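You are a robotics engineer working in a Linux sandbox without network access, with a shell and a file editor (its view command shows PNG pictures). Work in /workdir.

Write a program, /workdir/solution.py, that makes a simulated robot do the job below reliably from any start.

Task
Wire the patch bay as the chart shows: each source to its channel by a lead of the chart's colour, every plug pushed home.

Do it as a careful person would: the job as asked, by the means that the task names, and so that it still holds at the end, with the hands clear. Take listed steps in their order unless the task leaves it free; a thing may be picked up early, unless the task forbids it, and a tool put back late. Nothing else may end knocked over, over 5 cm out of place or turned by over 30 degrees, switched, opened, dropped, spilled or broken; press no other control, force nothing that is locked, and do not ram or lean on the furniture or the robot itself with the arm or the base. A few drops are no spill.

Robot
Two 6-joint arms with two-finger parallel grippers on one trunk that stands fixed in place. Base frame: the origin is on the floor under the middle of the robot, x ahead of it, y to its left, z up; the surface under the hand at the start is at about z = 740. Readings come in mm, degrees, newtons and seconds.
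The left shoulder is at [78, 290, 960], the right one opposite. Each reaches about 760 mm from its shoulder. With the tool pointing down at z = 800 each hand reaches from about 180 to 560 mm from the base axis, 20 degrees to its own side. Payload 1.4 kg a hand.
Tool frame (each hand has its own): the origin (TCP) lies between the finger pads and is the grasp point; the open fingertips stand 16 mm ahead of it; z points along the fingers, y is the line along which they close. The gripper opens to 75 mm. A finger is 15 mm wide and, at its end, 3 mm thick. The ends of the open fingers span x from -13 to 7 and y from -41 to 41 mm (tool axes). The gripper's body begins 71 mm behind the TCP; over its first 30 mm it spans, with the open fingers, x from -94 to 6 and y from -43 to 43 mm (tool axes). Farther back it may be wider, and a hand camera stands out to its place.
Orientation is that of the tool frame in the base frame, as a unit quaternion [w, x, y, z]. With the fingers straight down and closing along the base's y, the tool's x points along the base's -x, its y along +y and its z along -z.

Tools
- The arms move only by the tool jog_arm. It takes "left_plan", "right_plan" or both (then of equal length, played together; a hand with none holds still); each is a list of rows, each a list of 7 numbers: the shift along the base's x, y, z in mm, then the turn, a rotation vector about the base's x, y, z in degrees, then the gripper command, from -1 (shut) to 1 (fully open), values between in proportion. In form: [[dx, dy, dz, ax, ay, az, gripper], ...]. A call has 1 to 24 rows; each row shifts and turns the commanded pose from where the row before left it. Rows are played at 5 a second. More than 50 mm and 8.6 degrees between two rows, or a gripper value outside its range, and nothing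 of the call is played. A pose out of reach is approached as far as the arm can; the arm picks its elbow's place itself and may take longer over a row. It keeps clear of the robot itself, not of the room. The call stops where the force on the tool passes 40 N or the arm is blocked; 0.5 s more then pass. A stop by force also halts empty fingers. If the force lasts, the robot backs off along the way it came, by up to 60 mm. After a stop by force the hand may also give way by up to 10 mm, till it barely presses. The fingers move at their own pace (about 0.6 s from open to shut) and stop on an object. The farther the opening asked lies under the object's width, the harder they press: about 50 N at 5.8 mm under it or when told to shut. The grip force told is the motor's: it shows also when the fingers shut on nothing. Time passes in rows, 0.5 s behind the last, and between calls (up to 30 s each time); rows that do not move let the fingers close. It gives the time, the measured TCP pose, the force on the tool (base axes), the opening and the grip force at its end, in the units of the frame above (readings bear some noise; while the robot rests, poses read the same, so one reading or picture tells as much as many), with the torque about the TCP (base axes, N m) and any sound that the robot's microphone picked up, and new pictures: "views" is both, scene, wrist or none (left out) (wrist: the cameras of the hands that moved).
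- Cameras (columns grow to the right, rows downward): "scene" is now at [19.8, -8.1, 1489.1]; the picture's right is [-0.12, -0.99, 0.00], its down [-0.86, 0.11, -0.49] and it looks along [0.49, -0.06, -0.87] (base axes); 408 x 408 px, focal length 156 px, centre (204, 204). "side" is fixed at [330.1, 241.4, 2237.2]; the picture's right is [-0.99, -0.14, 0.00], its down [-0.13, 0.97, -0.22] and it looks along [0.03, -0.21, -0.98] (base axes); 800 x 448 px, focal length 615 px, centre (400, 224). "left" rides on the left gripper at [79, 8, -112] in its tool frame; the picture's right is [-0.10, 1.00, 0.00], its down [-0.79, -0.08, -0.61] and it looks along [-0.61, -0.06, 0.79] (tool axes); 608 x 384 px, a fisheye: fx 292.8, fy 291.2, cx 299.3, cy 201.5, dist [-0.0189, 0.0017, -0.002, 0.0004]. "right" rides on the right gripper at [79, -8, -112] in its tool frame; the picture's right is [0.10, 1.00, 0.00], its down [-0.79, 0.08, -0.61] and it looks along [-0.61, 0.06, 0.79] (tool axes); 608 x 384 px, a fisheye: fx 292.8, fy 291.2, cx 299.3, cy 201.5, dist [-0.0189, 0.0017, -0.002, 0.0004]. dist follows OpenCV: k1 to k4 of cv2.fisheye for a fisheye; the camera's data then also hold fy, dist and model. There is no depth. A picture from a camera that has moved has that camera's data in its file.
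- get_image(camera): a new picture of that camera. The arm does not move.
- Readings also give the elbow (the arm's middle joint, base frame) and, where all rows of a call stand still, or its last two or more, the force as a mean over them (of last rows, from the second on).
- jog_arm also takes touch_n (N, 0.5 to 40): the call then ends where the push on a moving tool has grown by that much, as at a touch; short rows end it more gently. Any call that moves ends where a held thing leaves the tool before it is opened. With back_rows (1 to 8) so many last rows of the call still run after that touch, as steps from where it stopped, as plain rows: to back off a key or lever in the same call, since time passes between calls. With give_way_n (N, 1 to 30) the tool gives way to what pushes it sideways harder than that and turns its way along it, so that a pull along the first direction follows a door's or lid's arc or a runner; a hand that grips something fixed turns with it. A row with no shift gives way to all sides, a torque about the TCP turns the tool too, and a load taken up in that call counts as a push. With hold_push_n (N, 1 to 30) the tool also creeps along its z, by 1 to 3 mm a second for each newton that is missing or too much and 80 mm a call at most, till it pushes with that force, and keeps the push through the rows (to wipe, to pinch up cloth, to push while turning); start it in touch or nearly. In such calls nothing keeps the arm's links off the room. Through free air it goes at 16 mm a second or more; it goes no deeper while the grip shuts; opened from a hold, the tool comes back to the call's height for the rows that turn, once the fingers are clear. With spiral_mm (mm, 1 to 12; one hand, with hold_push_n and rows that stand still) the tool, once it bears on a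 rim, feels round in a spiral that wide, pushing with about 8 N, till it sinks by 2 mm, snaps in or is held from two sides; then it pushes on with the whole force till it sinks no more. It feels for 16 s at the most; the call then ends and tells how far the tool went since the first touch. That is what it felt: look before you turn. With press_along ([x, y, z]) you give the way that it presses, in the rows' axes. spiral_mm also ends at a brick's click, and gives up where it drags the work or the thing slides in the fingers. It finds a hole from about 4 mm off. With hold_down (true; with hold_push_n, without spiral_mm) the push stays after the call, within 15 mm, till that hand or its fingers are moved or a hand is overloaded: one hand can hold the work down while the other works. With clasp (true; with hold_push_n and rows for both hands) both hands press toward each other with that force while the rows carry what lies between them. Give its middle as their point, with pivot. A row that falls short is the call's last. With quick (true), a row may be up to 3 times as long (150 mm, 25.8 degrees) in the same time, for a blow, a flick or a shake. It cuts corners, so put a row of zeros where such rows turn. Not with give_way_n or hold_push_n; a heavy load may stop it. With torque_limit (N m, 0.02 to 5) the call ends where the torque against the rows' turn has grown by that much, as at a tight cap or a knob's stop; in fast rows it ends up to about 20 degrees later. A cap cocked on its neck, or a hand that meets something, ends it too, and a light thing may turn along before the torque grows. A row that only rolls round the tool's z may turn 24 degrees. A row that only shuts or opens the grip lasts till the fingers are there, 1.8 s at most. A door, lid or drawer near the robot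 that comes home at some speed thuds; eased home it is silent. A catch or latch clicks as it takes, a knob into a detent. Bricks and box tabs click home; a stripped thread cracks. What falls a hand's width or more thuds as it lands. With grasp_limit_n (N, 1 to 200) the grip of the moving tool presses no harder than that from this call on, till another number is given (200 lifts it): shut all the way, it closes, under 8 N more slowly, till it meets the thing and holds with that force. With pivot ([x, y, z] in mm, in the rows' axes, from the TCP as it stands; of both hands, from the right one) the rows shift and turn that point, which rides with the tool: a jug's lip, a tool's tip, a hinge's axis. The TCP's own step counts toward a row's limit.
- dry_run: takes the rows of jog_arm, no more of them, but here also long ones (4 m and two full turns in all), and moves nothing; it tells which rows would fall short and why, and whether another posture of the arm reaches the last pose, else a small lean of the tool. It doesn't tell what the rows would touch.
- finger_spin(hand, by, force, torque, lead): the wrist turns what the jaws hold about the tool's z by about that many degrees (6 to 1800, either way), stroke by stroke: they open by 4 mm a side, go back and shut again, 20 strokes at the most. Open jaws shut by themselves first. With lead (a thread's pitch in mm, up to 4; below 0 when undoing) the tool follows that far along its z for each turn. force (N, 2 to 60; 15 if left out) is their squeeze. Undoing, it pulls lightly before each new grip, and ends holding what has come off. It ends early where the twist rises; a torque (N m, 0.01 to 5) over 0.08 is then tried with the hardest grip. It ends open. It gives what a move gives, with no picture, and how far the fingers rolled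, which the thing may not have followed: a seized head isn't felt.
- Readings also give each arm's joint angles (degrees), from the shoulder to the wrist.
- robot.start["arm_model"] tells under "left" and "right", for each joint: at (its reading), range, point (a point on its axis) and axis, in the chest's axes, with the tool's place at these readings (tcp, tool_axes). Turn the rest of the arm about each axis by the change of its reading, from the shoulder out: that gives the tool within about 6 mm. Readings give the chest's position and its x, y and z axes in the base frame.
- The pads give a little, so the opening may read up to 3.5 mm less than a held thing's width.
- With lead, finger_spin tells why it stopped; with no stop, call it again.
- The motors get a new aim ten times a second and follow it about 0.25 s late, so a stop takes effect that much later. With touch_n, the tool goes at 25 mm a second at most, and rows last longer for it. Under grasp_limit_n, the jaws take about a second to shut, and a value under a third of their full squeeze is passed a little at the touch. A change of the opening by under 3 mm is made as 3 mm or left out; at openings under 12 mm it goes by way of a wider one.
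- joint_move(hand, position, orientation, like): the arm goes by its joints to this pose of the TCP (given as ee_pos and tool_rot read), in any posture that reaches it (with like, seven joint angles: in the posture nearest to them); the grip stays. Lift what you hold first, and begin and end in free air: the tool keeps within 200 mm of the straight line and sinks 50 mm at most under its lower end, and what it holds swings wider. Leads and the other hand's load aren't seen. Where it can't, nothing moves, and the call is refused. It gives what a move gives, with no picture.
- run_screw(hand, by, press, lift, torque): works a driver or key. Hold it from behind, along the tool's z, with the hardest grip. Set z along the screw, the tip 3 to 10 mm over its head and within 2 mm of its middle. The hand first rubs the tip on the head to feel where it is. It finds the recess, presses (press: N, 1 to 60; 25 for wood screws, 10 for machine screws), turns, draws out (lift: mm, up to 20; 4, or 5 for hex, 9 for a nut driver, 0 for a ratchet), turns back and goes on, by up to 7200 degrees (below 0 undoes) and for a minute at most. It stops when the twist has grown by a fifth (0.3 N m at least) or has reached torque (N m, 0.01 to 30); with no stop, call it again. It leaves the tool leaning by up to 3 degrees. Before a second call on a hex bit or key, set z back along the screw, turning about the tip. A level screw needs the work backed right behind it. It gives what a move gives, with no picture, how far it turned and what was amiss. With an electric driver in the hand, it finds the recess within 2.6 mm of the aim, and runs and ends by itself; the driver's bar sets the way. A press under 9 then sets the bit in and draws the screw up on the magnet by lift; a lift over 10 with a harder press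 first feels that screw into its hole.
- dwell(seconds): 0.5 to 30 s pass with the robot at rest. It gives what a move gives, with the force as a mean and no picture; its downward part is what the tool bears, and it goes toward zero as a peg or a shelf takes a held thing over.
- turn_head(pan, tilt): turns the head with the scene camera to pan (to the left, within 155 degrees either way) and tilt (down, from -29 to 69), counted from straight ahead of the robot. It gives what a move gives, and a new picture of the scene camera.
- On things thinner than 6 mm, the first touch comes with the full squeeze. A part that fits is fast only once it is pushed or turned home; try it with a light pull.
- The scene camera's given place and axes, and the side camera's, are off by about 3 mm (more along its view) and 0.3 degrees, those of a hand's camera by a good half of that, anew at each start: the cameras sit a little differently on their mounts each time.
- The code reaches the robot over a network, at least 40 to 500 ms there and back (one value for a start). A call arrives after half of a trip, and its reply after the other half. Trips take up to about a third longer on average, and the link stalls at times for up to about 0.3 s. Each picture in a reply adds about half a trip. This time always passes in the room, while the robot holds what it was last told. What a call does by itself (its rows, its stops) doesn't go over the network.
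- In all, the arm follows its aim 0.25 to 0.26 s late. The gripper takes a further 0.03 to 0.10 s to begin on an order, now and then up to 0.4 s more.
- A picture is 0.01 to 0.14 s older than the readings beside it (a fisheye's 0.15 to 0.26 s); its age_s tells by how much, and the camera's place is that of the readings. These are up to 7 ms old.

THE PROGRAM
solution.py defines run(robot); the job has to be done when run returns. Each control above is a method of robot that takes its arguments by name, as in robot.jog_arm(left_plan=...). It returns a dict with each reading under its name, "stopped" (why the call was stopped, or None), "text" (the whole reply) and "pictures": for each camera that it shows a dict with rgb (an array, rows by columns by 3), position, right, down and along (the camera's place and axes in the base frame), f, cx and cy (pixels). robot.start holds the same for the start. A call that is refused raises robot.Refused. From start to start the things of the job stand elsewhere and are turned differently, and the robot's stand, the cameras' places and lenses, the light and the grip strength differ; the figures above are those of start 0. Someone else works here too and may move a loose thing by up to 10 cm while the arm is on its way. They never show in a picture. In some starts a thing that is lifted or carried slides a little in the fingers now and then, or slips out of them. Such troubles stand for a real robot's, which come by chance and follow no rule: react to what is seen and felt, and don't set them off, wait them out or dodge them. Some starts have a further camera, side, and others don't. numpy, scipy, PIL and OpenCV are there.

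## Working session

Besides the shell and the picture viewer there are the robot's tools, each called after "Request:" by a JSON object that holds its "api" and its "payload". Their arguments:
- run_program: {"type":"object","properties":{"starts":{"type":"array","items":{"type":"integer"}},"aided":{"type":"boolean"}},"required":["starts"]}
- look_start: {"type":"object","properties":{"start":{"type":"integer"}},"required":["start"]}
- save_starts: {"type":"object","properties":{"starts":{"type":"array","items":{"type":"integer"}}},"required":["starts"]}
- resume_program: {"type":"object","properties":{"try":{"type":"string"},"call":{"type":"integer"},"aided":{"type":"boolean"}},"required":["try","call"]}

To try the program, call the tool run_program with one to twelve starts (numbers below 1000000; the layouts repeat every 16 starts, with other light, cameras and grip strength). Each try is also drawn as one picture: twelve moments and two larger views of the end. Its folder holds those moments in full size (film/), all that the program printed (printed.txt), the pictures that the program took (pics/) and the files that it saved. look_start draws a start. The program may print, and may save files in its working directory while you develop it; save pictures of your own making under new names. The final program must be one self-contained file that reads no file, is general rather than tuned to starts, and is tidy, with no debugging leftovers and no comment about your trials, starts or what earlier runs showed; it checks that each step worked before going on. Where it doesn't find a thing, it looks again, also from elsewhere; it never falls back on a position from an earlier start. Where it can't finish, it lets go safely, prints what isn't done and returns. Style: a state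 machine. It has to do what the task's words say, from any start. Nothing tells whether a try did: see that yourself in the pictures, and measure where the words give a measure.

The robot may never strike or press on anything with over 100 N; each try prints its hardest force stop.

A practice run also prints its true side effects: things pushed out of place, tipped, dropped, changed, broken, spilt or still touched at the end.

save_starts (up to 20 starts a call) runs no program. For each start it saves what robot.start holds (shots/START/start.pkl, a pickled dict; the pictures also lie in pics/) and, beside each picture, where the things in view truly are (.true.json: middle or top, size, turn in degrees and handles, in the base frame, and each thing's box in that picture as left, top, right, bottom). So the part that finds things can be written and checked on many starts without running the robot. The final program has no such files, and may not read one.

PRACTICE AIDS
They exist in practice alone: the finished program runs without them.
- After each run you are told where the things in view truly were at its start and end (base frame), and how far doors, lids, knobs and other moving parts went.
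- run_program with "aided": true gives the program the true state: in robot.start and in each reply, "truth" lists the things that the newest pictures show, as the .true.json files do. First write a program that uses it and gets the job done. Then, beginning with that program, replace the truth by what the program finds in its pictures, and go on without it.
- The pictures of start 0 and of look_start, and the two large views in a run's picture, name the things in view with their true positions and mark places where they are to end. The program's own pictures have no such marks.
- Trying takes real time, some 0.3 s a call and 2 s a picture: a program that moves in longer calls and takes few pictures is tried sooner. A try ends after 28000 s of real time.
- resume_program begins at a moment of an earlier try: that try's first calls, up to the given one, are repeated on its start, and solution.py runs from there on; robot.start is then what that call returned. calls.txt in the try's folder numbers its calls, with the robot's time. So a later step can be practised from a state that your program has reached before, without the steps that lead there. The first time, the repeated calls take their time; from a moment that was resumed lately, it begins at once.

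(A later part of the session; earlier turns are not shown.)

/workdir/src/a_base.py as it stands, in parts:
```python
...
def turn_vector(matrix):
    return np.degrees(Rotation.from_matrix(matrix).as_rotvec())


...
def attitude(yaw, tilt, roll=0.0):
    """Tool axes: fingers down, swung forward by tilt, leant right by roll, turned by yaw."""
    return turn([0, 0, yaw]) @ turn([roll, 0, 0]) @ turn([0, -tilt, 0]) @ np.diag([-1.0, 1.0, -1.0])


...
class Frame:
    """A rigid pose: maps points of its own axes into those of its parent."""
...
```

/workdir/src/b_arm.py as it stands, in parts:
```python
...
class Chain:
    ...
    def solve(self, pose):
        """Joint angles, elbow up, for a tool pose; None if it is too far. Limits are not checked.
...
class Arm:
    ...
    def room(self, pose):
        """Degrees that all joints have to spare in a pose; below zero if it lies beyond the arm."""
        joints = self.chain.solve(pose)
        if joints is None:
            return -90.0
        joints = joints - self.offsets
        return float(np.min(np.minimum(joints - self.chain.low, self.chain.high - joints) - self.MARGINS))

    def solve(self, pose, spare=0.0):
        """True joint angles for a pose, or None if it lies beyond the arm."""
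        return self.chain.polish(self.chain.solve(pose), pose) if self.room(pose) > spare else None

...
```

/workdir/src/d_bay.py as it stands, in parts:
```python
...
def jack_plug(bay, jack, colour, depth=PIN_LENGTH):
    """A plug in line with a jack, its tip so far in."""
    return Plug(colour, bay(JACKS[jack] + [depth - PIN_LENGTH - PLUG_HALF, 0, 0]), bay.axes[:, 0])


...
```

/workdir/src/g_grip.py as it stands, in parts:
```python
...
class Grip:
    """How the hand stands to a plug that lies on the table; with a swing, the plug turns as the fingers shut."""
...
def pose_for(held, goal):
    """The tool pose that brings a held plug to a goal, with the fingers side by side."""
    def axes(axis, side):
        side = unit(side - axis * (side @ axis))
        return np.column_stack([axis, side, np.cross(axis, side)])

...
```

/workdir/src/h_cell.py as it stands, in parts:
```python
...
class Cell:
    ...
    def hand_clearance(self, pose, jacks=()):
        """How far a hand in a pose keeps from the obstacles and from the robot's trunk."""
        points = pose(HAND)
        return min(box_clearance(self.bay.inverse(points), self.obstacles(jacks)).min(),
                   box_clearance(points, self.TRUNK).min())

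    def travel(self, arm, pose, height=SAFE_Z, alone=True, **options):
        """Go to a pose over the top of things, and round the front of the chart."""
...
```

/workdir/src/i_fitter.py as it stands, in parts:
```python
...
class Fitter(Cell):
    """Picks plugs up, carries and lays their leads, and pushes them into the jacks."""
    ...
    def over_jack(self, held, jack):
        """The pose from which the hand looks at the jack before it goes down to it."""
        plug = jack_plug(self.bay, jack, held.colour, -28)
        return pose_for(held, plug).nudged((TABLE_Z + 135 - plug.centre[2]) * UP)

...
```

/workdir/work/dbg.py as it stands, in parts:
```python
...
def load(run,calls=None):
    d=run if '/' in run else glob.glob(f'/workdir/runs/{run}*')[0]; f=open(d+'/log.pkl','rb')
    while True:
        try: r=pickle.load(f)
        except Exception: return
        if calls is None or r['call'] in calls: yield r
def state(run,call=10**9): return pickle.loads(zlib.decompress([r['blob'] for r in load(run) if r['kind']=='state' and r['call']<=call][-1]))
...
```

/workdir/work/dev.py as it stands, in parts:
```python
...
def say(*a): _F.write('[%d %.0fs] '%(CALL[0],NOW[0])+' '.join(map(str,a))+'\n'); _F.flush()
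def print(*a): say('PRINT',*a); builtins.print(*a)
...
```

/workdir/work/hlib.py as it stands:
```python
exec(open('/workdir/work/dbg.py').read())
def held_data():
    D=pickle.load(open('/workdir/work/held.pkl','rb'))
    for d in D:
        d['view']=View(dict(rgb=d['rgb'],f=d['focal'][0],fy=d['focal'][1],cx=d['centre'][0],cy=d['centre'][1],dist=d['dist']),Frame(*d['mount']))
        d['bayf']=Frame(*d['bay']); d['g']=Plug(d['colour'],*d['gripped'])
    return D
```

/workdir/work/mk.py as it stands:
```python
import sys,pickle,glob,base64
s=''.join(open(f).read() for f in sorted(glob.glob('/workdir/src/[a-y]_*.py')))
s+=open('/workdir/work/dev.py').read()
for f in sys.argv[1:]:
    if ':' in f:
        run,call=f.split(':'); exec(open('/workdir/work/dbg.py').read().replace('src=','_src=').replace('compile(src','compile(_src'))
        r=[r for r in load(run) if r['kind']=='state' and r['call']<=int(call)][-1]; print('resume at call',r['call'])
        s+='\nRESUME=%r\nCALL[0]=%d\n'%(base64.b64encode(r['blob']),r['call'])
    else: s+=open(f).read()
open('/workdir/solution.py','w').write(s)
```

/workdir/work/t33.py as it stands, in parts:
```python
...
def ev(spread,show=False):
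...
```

```bash
cd /workdir && python3 - <<'EOF'
import cv2,numpy as np
fs=['runs/014_start3/film/06_69s.png','runs/014_start7/film/05_65s.png','runs/014_start2/film/04_75s.png','runs/014_start4/film/04_75s.png']
ims=[cv2.imread(f) for f in fs]; print([i.shape for i in ims])
cv2.imwrite('work/m.png',np.vstack([np.hstack(ims[:2]),np.hstack(ims[2:])]))
EOF
```

```text
[(400, 640, 3), (400, 640, 3), (400, 640, 3), (400, 640, 3)]
```

View /workdir/work/m.png

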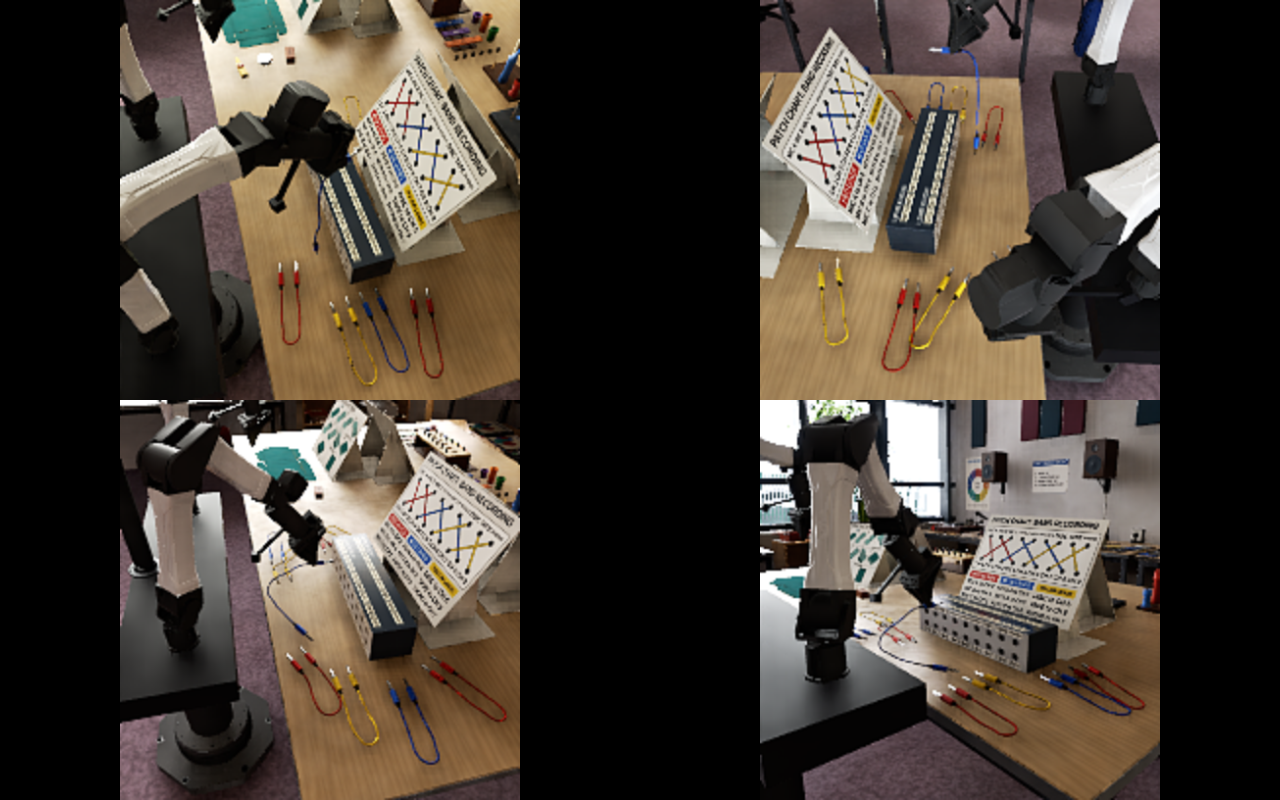

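```bash
cd /workdir && python3 - <<'EOF'
import json,glob
for s in (0,3):
  for f in sorted(glob.glob(f'shots/{s}/pics/*.true.json')):
    j=json.load(open(f)); T=j if isinstance(j,list) else j['things']
    print(f,len(T),[t['name'] for t in T if 'plug' in t['name'] or 'lead' in t['name']].__len__())
    if 'scene' in f:
        for t in T:
            if 'plug' in t['name'] or 'lead' in t['name']: print('   ',t)
EOF
python3 -c "import mujoco" ; pip list 2>/dev/null | head -30
```

```text
shots/0/pics/000_left.true.json 16 16
shots/0/pics/000_right.true.json 16 16
shots/0/pics/000_scene.true.json 16 16
    {'name': 'red patch lead', 'centre': [504.0, 341.0, 743.0], 'corners': [[480.0, 389.0, 742.0], [495.0, 270.0, 747.0], [535.0, 276.0, 747.0], [515.0, 396.0, 742.0]], 'top_z': 747.0}
    {'name': 'red patch plug', 'centre': [540.0, 241.0, 747.0], 'size': [14.0, 14.0, 76.0], 'yaw': 129.0, 'tilt': 90, 'foot_top_z': [740.0, 754.0]}
    {'name': 'red patch plug', 'centre': [501.0, 234.0, 747.0], 'size': [14.0, 14.0, 76.0], 'yaw': 145.0, 'tilt': 90, 'foot_top_z': [740.0, 754.0]}
    {'name': 'red patch lead', 'centre': [337.0, -376.0, 743.0], 'corners': [[302.0, -313.0, 747.0], [335.0, -436.0, 742.0], [361.0, -431.0, 742.0], [341.0, -304.0, 747.0]], 'top_z': 747.0, 'box': [253, 208, 277, 221]}
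    {'name': 'red patch plug', 'centre': [333.0, -269.0, 747.0], 'size': [14.0, 14.0, 76.0], 'yaw': 132.0, 'tilt': 90, 'foot_top_z': [740.0, 754.0]}
    {'name': 'red patch plug', 'centre': [294.0, -278.0, 747.0], 'size': [14.0, 14.0, 76.0], 'yaw': 159.0, 'tilt': 90, 'foot_top_z': [740.0, 754.0]}
    {'name': 'red patch lead', 'centre': [636.0, -510.0, 743.0], 'corners': [[618.0, -567.0, 742.0], [645.0, -570.0, 742.0], [658.0, -442.0, 747.0], [618.0, -440.0, 747.0]], 'top_z': 747.0}
    {'name': 'red patch plug', 'centre': [659.0, -406.0, 747.0], 'size': [14.0, 14.0, 76.0], 'yaw': 117.0, 'tilt': 90, 'foot_top_z': [740.0, 754.0]}
    {'name': 'red patch plug', 'centre': [620.0, -404.0, 747.0], 'size': [14.0, 14.0, 76.0], 'yaw': 144.0, 'tilt': 90, 'foot_top_z': [740.0, 754.0]}
    {'name': 'blue patch lead', 'centre': [337.0, 304.0, 743.0], 'corners': [[303.0, 240.0, 747.0], [342.0, 232.0, 747.0], [367.0, 351.0, 742.0], [334.0, 361.0, 742.0]], 'top_z': 747.0, 'box': [123, 224, 149, 234]}
    {'name': 'blue patch plug', 'centre': [335.0, 197.0, 747.0], 'size': [14.0, 14.0, 76.0], 'yaw': 0.0, 'tilt': 90, 'foot_top_z': [740.0, 754.0], 'box': [149, 225, 164, 228]}
    {'name': 'blue patch plug', 'centre': [296.0, 205.0, 747.0], 'size': [14.0, 14.0, 76.0], 'yaw': 110.0, 'tilt': 90, 'foot_top_z': [740.0, 754.0], 'box': [147, 233, 162, 236]}
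    {'name': 'blue patch lead', 'centre': [541.0, -471.0, 743.0], 'corners': [[526.0, -527.0, 742.0], [554.0, -526.0, 742.0], [562.0, -403.0, 747.0], [522.0, -402.0, 747.0]], 'top_z': 747.0}
    {'name': 'blue patch plug', 'centre': [562.0, -367.0, 747.0], 'size': [14.0, 14.0, 76.0], 'yaw': 15.0, 'tilt': 90, 'foot_top_z': [740.0, 754.0]}
    {'name': 'blue patch plug', 'centre': [522.0, -366.0, 747.0], 'size': [14.0, 14.0, 76.0], 'yaw': 108.0, 'tilt': 90, 'foot_top_z': [740.0, 754.0]}
    {'name': 'blue patch lead', 'centre': [392.0, -82.0, 743.0], 'corners': [[346.0, -27.0, 747.0], [398.0, -136.0, 742.0], [428.0, -126.0, 742.0], [382.0, -11.0, 747.0]], 'top_z': 747.0, 'box': [197, 204, 220, 220]}
shots/0/pics/000_side.true.json 16 16
shots/3/pics/000_left.true.json 16 16
shots/3/pics/000_right.true.json 16 16
shots/3/pics/000_scene.true.json 16 16
    {'name': 'red patch lead', 'centre': [514.0, 350.0, 743.0], 'corners': [[495.0, 400.0, 742.0], [498.0, 280.0, 747.0], [538.0, 283.0, 747.0], [529.0, 404.0, 742.0]], 'top_z': 747.0, 'box': [172, 108, 195, 136]}
    {'name': 'red patch plug', 'centre': [540.0, 247.0, 747.0], 'size': [14.0, 14.0, 76.0], 'yaw': 50.0, 'tilt': 90, 'foot_top_z': [740.0, 754.0]}
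    {'name': 'red patch plug', 'centre': [500.0, 244.0, 747.0], 'size': [14.0, 14.0, 76.0], 'yaw': 168.0, 'tilt': 90, 'foot_top_z': [740.0, 754.0], 'box': [182, 135, 188, 148]}
    {'name': 'red patch lead', 'centre': [329.0, -291.0, 743.0], 'corners': [[303.0, -345.0, 742.0], [329.0, -351.0, 742.0], [362.0, -227.0, 747.0], [323.0, -219.0, 747.0]], 'top_z': 747.0}
    {'name': 'red patch plug', 'centre': [369.0, -191.0, 747.0], 'size': [14.0, 14.0, 76.0], 'yaw': 108.0, 'tilt': 90, 'foot_top_z': [740.0, 754.0], 'box': [177, 267, 183, 294]}
    {'name': 'red patch plug', 'centre': [330.0, -184.0, 747.0], 'size': [14.0, 14.0, 76.0], 'yaw': 135.0, 'tilt': 90, 'foot_top_z': [740.0, 754.0], 'box': [161, 268, 167, 294]}
    {'name': 'red patch lead', 'centre': [625.0, -451.0, 743.0], 'corners': [[596.0, -503.0, 742.0], [623.0, -511.0, 742.0], [660.0, -388.0, 747.0], [621.0, -379.0, 747.0]], 'top_z': 747.0, 'box': [301, 324, 330, 386]}
    {'name': 'red patch plug', 'centre': [667.0, -352.0, 747.0], 'size': [14.0, 14.0, 76.0], 'yaw': 106.0, 'tilt': 90, 'foot_top_z': [740.0, 754.0], 'box': [311, 294, 321, 324]}
    {'name': 'red patch plug', 'centre': [628.0, -344.0, 747.0], 'size': [14.0, 14.0, 76.0], 'yaw': 133.0, 'tilt': 90, 'foot_top_z': [740.0, 754.0], 'box': [295, 295, 304, 325]}
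    {'name': 'blue patch lead', 'centre': [385.0, 324.0, 743.0], 'corners': [[351.0, 259.0, 747.0], [389.0, 253.0, 747.0], [414.0, 372.0, 742.0], [381.0, 381.0, 742.0]], 'top_z': 747.0, 'box': [138, 120, 154, 150]}
    {'name': 'blue patch plug', 'centre': [382.0, 218.0, 747.0], 'size': [14.0, 14.0, 76.0], 'yaw': -7.0, 'tilt': 90, 'foot_top_z': [740.0, 754.0], 'box': [149, 148, 154, 168]}
    {'name': 'blue patch plug', 'centre': [343.0, 224.0, 747.0], 'size': [14.0, 14.0, 76.0], 'yaw': 155.0, 'tilt': 90, 'foot_top_z': [740.0, 754.0], 'box': [136, 150, 141, 170]}
    {'name': 'blue patch lead', 'centre': [542.0, -421.0, 743.0], 'corners': [[517.0, -354.0, 747.0], [533.0, -478.0, 742.0], [561.0, -475.0, 742.0], [557.0, -351.0, 747.0]], 'top_z': 747.0, 'box': [257, 321, 295, 380]}
    {'name': 'blue patch plug', 'centre': [553.0, -315.0, 747.0], 'size': [14.0, 14.0, 76.0], 'yaw': 20.0, 'tilt': 90, 'foot_top_z': [740.0, 754.0], 'box': [259, 293, 274, 321]}
    {'name': 'blue patch plug', 'centre': [514.0, -318.0, 747.0], 'size': [14.0, 14.0, 76.0], 'yaw': 113.0, 'tilt': 90, 'foot_top_z': [740.0, 754.0], 'box': [244, 298, 259, 328]}
    {'name': 'blue patch lead', 'centre': [334.0, -35.0, 743.0], 'corners': [[313.0, -88.0, 742.0], [340.0, -91.0, 742.0], [364.0, 31.0, 747.0], [324.0, 36.0, 747.0]], 'top_z': 747.0, 'box': [144, 210, 163, 253]}
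shots/3/pics/000_side.true.json 16 16
```

```bash
cd /workdir && cat > work/t35.py <<'EOF'
exec(open('/workdir/work/dbg.py').read())
c=state('014_start11'); R=c.right; print(R.chain.low,R.chain.high,R.offsets)
for tilt in (42,36,30):
  held=Grip(tilt,0,0).held('red')
  for j in (6,7,8,15,16,17):
    out=[]
    for pose in (c.over_jack(held,j),pose_for(held,jack_plug(c.bay,j,'red',-24)),pose_for(held,jack_plug(c.bay,j,'red',-6)),pose_for(held,jack_plug(c.bay,j,'red',30))):
        q=R.chain.solve(pose)-R.offsets; m=np.minimum(q-R.chain.low,R.chain.high-q); out.append('%.0f(j%d)'%(m.min(),m.argmin()))
    print(tilt,j,out,q)
t=time.time()
for i in range(1000): R.room(pose)
print(time.time()-t)
t=time.time()
for i in range(1000): c.hand_clearance(pose)
print(time.time()-t)
EOF
python3 work/t35.py; cat > work/t36.py <<'EOF'
__name__='x'
exec(open('/workdir/work/t33.py').read())
for sp in (1,3,5): ev((sp,3,3,0.7,7))
EOF
python3 work/t36.py; grep -rh "dry\|short\|itself" runs/*/out.txt runs/*/printed.txt | cut -c1-260 | sort | uniq | head -20
```

```text
[-148.  -88.    2.  -88.    2. -118.] [173. 118. 175.  88. 178. 118.] [ 1.25 -0.49  0.75 -0.4   2.28 -2.05]
42 6 ['27(j2)', '19(j2)', '23(j2)', '31(j2)'] [  7.01   9.14 144.17 -14.26  97.28  12.84]
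42 7 ['25(j2)', '17(j2)', '21(j2)', '29(j2)'] [ -2.29   7.75 146.11 -15.61  91.11   5.83]
42 8 ['25(j2)', '17(j2)', '21(j2)', '29(j2)'] [-11.86   7.71 146.17 -15.65  84.71  -1.3 ]
42 15 ['27(j2)', '17(j2)', '21(j2)', '29(j2)'] [  7.01  17.81 146.27 -25.04  97.28  12.84]
42 16 ['25(j2)', '14(j2)', '18(j2)', '27(j2)'] [ -2.29  16.79 148.26 -26.79  91.11   5.83]
42 17 ['25(j2)', '14(j2)', '18(j2)', '27(j2)'] [-11.86  16.76 148.32 -26.85  84.71  -1.3 ]
36 6 ['33(j2)', '25(j2)', '29(j2)', '37(j2)'] [  6.17  10.77 137.91  -3.77  95.63  13.07]
36 7 ['31(j2)', '23(j2)', '27(j2)', '35(j2)'] [ -2.59   9.42 139.77  -4.94  90.52   5.91]
36 8 ['31(j2)', '23(j2)', '27(j2)', '35(j2)'] [-11.59   9.37 139.82  -4.98  85.24  -1.37]
36 15 ['33(j2)', '22(j2)', '26(j2)', '35(j2)'] [  6.17  18.19 140.32 -13.61  95.63  13.07]
36 16 ['31(j2)', '20(j2)', '24(j2)', '33(j2)'] [ -2.59  17.1  142.22 -15.08  90.52   5.91]
36 17 ['31(j2)', '20(j2)', '24(j2)', '33(j2)'] [-11.59  17.06 142.28 -15.12  85.24  -1.37]
30 6 ['39(j2)', '32(j2)', '35(j2)', '44(j2)'] [  5.39  13.42 131.39   5.95  94.06  13.15]
30 7 ['37(j2)', '30(j2)', '33(j2)', '42(j2)'] [ -2.88  12.14 133.16   4.92  89.96   5.94]
30 8 ['37(j2)', '29(j2)', '33(j2)', '42(j2)'] [-11.34  12.1  133.21   4.89  85.73  -1.4 ]
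30 15 ['39(j2)', '28(j2)', '33(j2)', '41(j2)'] [  5.39  19.88 133.98  -3.1   94.06  13.15]
30 16 ['37(j2)', '26(j2)', '31(j2)', '39(j2)'] [ -2.88  18.78 135.8   -4.35  89.96   5.94]
30 17 ['37(j2)', '26(j2)', '30(j2)', '39(j2)'] [-11.34  18.74 135.85  -4.39  85.73  -1.4 ]
0.19673967361450195
0.08633542060852051
spread (1, 3, 3, 0.7, 7) mean [0.17 0.32] sd [0.12 0.19] within [0.12 0.13] stall [22 19 21 20 19 20 23 20 19 22 21 19 19 20 20 18 14]
spread (3, 3, 3, 0.7, 7) mean [0.17 0.28] sd [0.11 0.24] within [0.12 0.14] stall [20 21 20 23 20 21 20 19 21 22 20 18 20 20 20 18 16]
spread (5, 3, 3, 0.7, 7) mean [0.18 0.27] sd [0.11 0.26] within [0.12 0.14] stall [20 22 20 23 20 21 20 19 22 22 20 18 21 21 20 18 16]
[11 37s] DRY 260 -100 -20 room 17 clr -18 right hand would fall short: row 1 (row 1: the arm would meet the robot's body; short by 114.0 mm and 7.0 degrees; no clear posture reaches the last pose from here)
[11 37s] DRY 260 0 0 room 30 clr -17 right hand would fall short: row 1 (row 1: the arm would meet the robot's body; short by 136.0 mm and 8.0 degrees; no clear posture reaches the last pose from here; it does with the tool turned by [8.
[11 37s] DRY 260 0 40 room 14 clr 2 right hand would fall short: row 1 (row 1: the arm would meet the robot's body; short by 136.0 mm and 15.0 degrees; no clear posture reaches the last pose from here; it does with the tool turned by [1
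[11 37s] DRY 280 -100 -20 room 18 clr 2 right hand would fall short: row 1 (row 1: the arm would meet the robot's body; short by 113.0 mm and 7.0 degrees; no clear posture reaches the last pose from here; it does with the tool turned by [10
[11 37s] DRY 280 0 0 room 31 clr 3 right hand would fall short: row 1 (row 1: the arm would meet the robot's body; short by 135.0 mm and 8.0 degrees; no clear posture reaches the last pose from here)
[11 37s] DRY 280 0 40 room 16 clr 22 right hand would fall short: row 1 (row 1: the arm would meet the robot's body; short by 132.0 mm and 15.0 degrees; no clear posture reaches the last pose from here; it does with the tool turned by [-
[11 37s] DRY 300 -100 -20 room 20 clr 22 right hand would fall short: row 1 (row 1: the arm would meet the robot's body; short by 108.0 mm and 7.0 degrees; no clear posture reaches the last pose from here; it does with the tool turned by [4.
[11 37s] DRY 300 0 0 room 33 clr 23 right hand would fall short: row 1 (row 1: the arm would meet the robot's body; short by 132.0 mm and 8.0 degrees; no clear posture reaches the last pose from here; it does with the tool turned by [8.
[11 39s] DRY 260 -100 -20 room 17 clr -18 right hand would fall short: row 1 (row 1: the arm would meet the robot's body; short by 113.0 mm and 7.0 degrees; no clear posture reaches the last pose from here)
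[11 39s] DRY 260 0 0 room 30 clr -17 right hand would fall short: row 1 (row 1: the arm would meet the robot's body; short by 135.0 mm and 8.0 degrees; no clear posture reaches the last pose from here; it does with the tool turned by [8.
[11 39s] DRY 260 0 40 room 14 clr 2 right hand would fall short: row 1 (row 1: the arm would meet the robot's body; short by 137.0 mm and 15.0 degrees; no clear posture reaches the last pose from here; it does with the tool turned by [1
[11 39s] DRY 280 -100 -20 room 19 clr 2 right hand would fall short: row 1 (row 1: the arm would meet the robot's body; short by 113.0 mm and 7.0 degrees; no clear posture reaches the last pose from here; it does with the tool turned by [10
[11 39s] DRY 280 0 0 room 31 clr 3 right hand would fall short: row 1 (row 1: the arm would meet the robot's body; short by 135.0 mm and 8.0 degrees; no clear posture reaches the last pose from here)
[11 39s] DRY 280 0 40 room 17 clr 22 right hand would fall short: row 1 (row 1: the arm would meet the robot's body; short by 133.0 mm and 15.0 degrees; no clear posture reaches the last pose from here; it does with the tool turned by [-
[11 39s] DRY 300 -100 -20 room 21 clr 22 right hand would fall short: row 1 (row 1: the arm would meet the robot's body; short by 107.0 mm and 7.0 degrees; no clear posture reaches the last pose from here; it does with the tool turned by [4.
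[11 39s] DRY 300 0 0 room 33 clr 23 right hand would fall short: row 1 (row 1: the arm would meet the robot's body; short by 132.0 mm and 8.0 degrees; no clear posture reaches the last pose from here; it does with the tool turned by [8.
[11 39s] DRY 330 0 0 room 36 clr 53 right hand would fall short: row 1 (row 1: the arm would meet the other arm; short by 9.0 mm and 1.0 degrees; no clear posture reaches the last pose from here; it does with the tool turned by [8.0, 11
[11 40s] DRY 260 -100 -20 room 17 clr -18 right hand would fall short: row 1 (row 1: the arm would meet the robot's body; short by 112.0 mm and 7.0 degrees; no clear posture reaches the last pose from here)
[11 40s] DRY 260 0 0 room 30 clr -17 right hand would fall short: row 1 (row 1: the arm would meet the robot's body; short by 134.0 mm and 8.0 degrees; no clear posture reaches the last pose from here; it does with the tool turned by [8.
[11 40s] DRY 260 0 40 room 14 clr 2 right hand would fall short: row 1 (row 1: the arm would meet the robot's body; short by 136.0 mm and 15.0 degrees; no clear posture reaches the last pose from here; it does with the tool turned by [1
```

```bash
cd /workdir && cat > work/e12.py <<'EOF'
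def run(robot):
  try:
    c=Fitter(robot); R=c.right
    c.travel(R,Frame([420,-330,880],attitude(0,42)))
    for y,yaw,tilt,z in ((-330,0,42,783),(-330,0,42,880),(-330,0,55,1000),(-330,40,42,760),(-330,0,20,760),(-450,-40,42,760)):
      for x in range(370,180,-10):
        p=Frame([x,y,z],attitude(yaw,tilt)); h=R.chain.pose(R.aim); q=R.chain.solve(p)
        r=robot.dry_run(right_plan=[[*map(float,p.origin-h.origin),*map(float,turn_vector(p.axes@h.axes.T)),1]])
        if 'short' in r['text'] and 'would fall' in r['text']:
            say('DRY',x,y,z,yaw,tilt,q,r['text'][:260]); break
  except Exception: say('RESULT',traceback.format_exc()[-400:])
EOF
python3 work/mk.py work/e12.py
```

```text
(no output)
```

Request:
{"api": "run_program", "payload": {"starts": [11]}}

```text
start 11: the program ran to its end; ended at 10 s after 60 calls; force stops 0; side effects: none; picture: runs/015_start11/film.png
truly, at the start (base frame, mm): red patch lead middle [541.0, 205.0, 743.0]; red patch plug middle [551.0, 99.0, 747.0], turned 115.0 degrees; red patch plug middle [511.0, 102.0, 747.0], turned 131.0 degrees; red patch lead middle [293.0, -464.0, 743.0]; red patch plug middle [354.0, -376.0, 747.0], turned 95.0 degrees; red patch plug middle [317.0, -360.0, 747.0], turned 121.0 degrees; red patch lead middle [681.0, -596.0, 743.0]; red patch plug middle [686.0, -489.0, 747.0], turned 127.0 degrees; red patch plug middle [647.0, -494.0, 747.0], turned 154.0 degrees; blue patch lead middle [382.0, 93.0, 747.0]; blue patch plug middle [384.0, -15.0, 747.0], turned 169.0 degrees; blue patch plug middle [345.0, -8.0, 747.0], turned 169.0 degrees; blue patch lead middle [549.0, -599.0, 743.0]; blue patch plug middle [566.0, -493.0, 747.0], turned 17.0 degrees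; blue patch plug middle [526.0, -494.0, 747.0], turned 111.0 degrees; blue patch lead middle [395.0, -231.0, 743.0]
truly, at the end (base frame, mm): red patch lead middle [541.0, 205.0, 743.0]; red patch plug middle [551.0, 99.0, 747.0], turned 115.0 degrees; red patch plug middle [511.0, 102.0, 747.0], turned 131.0 degrees; red patch lead middle [293.0, -464.0, 743.0]; red patch plug middle [354.0, -376.0, 747.0], turned 95.0 degrees; red patch plug middle [317.0, -360.0, 747.0], turned 121.0 degrees; red patch lead middle [681.0, -596.0, 743.0]; red patch plug middle [686.0, -489.0, 747.0], turned 127.0 degrees; red patch plug middle [647.0, -494.0, 747.0], turned 154.0 degrees; blue patch lead middle [382.0, 93.0, 747.0]; blue patch plug middle [384.0, -15.0, 747.0], turned 169.0 degrees; blue patch plug middle [345.0, -8.0, 747.0], turned 169.0 degrees; blue patch lead middle [549.0, -599.0, 743.0]; blue patch plug middle [566.0, -493.0, 747.0], turned 17.0 degrees; blue patch plug middle [526.0, -494.0, 747.0], turned 111.0 degrees; blue patch lead middle [395.0, -231.0, 743.0]
```

```bash
cd /workdir && grep -h "DRY\|RESULT" runs/015*/out.txt | cut -c1-300
```

```text
[2 5s] DRY 320 -330 783 0 42 [ -9.4   3.5 167.3 -32.4  83.7  -7. ] right hand would fall short: row 1 (row 1: the arm would meet the robot's body; short by 4.0 mm and 0.0 degrees; no clear posture reaches the last pose from here; it does with the tool turned by [-8.0, 11.0, -7.0] degrees about the b
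[2 5s] DRY 250 -330 880 0 42 [-15.1 -49.9 163.1  25.8  80.  -11.4] right hand would fall short: row 1 (row 1: the arm would meet the robot's body; short by 12.0 mm and 0.0 degrees; no clear posture reaches the last pose from here; it does with the tool turned by [8.0, 11.0, 7.0] degrees about the ba
[2 5s] DRY 260 -330 1000 0 55 [-18.7 -58.6 144.4  40.7  74.8 -11. ] right hand would fall short: row 1 (row 1: the arm would meet the robot's body; short by 21.0 mm and 1.0 degrees; no clear posture reaches the last pose from here; it does with the tool turned by [-6.0, 11.0, -9.0] degrees about the
[2 5s] DRY 280 -330 760 40 42 [-26.8  10.4 163.3 -13.3  52.1 -60. ] right hand would fall short: row 1 (row 1: the arm would meet the robot's body; short by 12.0 mm and 3.0 degrees; no clear posture reaches the last pose from here; it does with the tool turned by [-10.0, 11.0, 0.0] degrees about the
[2 5s] DRY 300 -330 760 0 20 [ -7.6  11.8 151.6  -3.2  87.4  -7.2] right hand would fall short: row 1 (row 1: the arm would meet the robot's body; short by 5.0 mm and 1.0 degrees; no clear posture reaches the last pose from here; it does with the tool turned by [-10.0, 11.0, -4.0] degrees about the 
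[2 5s] DRY 290 -450 760 -40 42 [-30.4  15.7 165.2 -42.4  96.4   7.2] right hand would fall short: row 1 (row 1: the arm would meet the robot's body; short by 24.0 mm and 5.0 degrees; no clear posture reaches the last pose from here; it does with the tool turned by [-9.0, 7.0, -10.0] degrees about th
```

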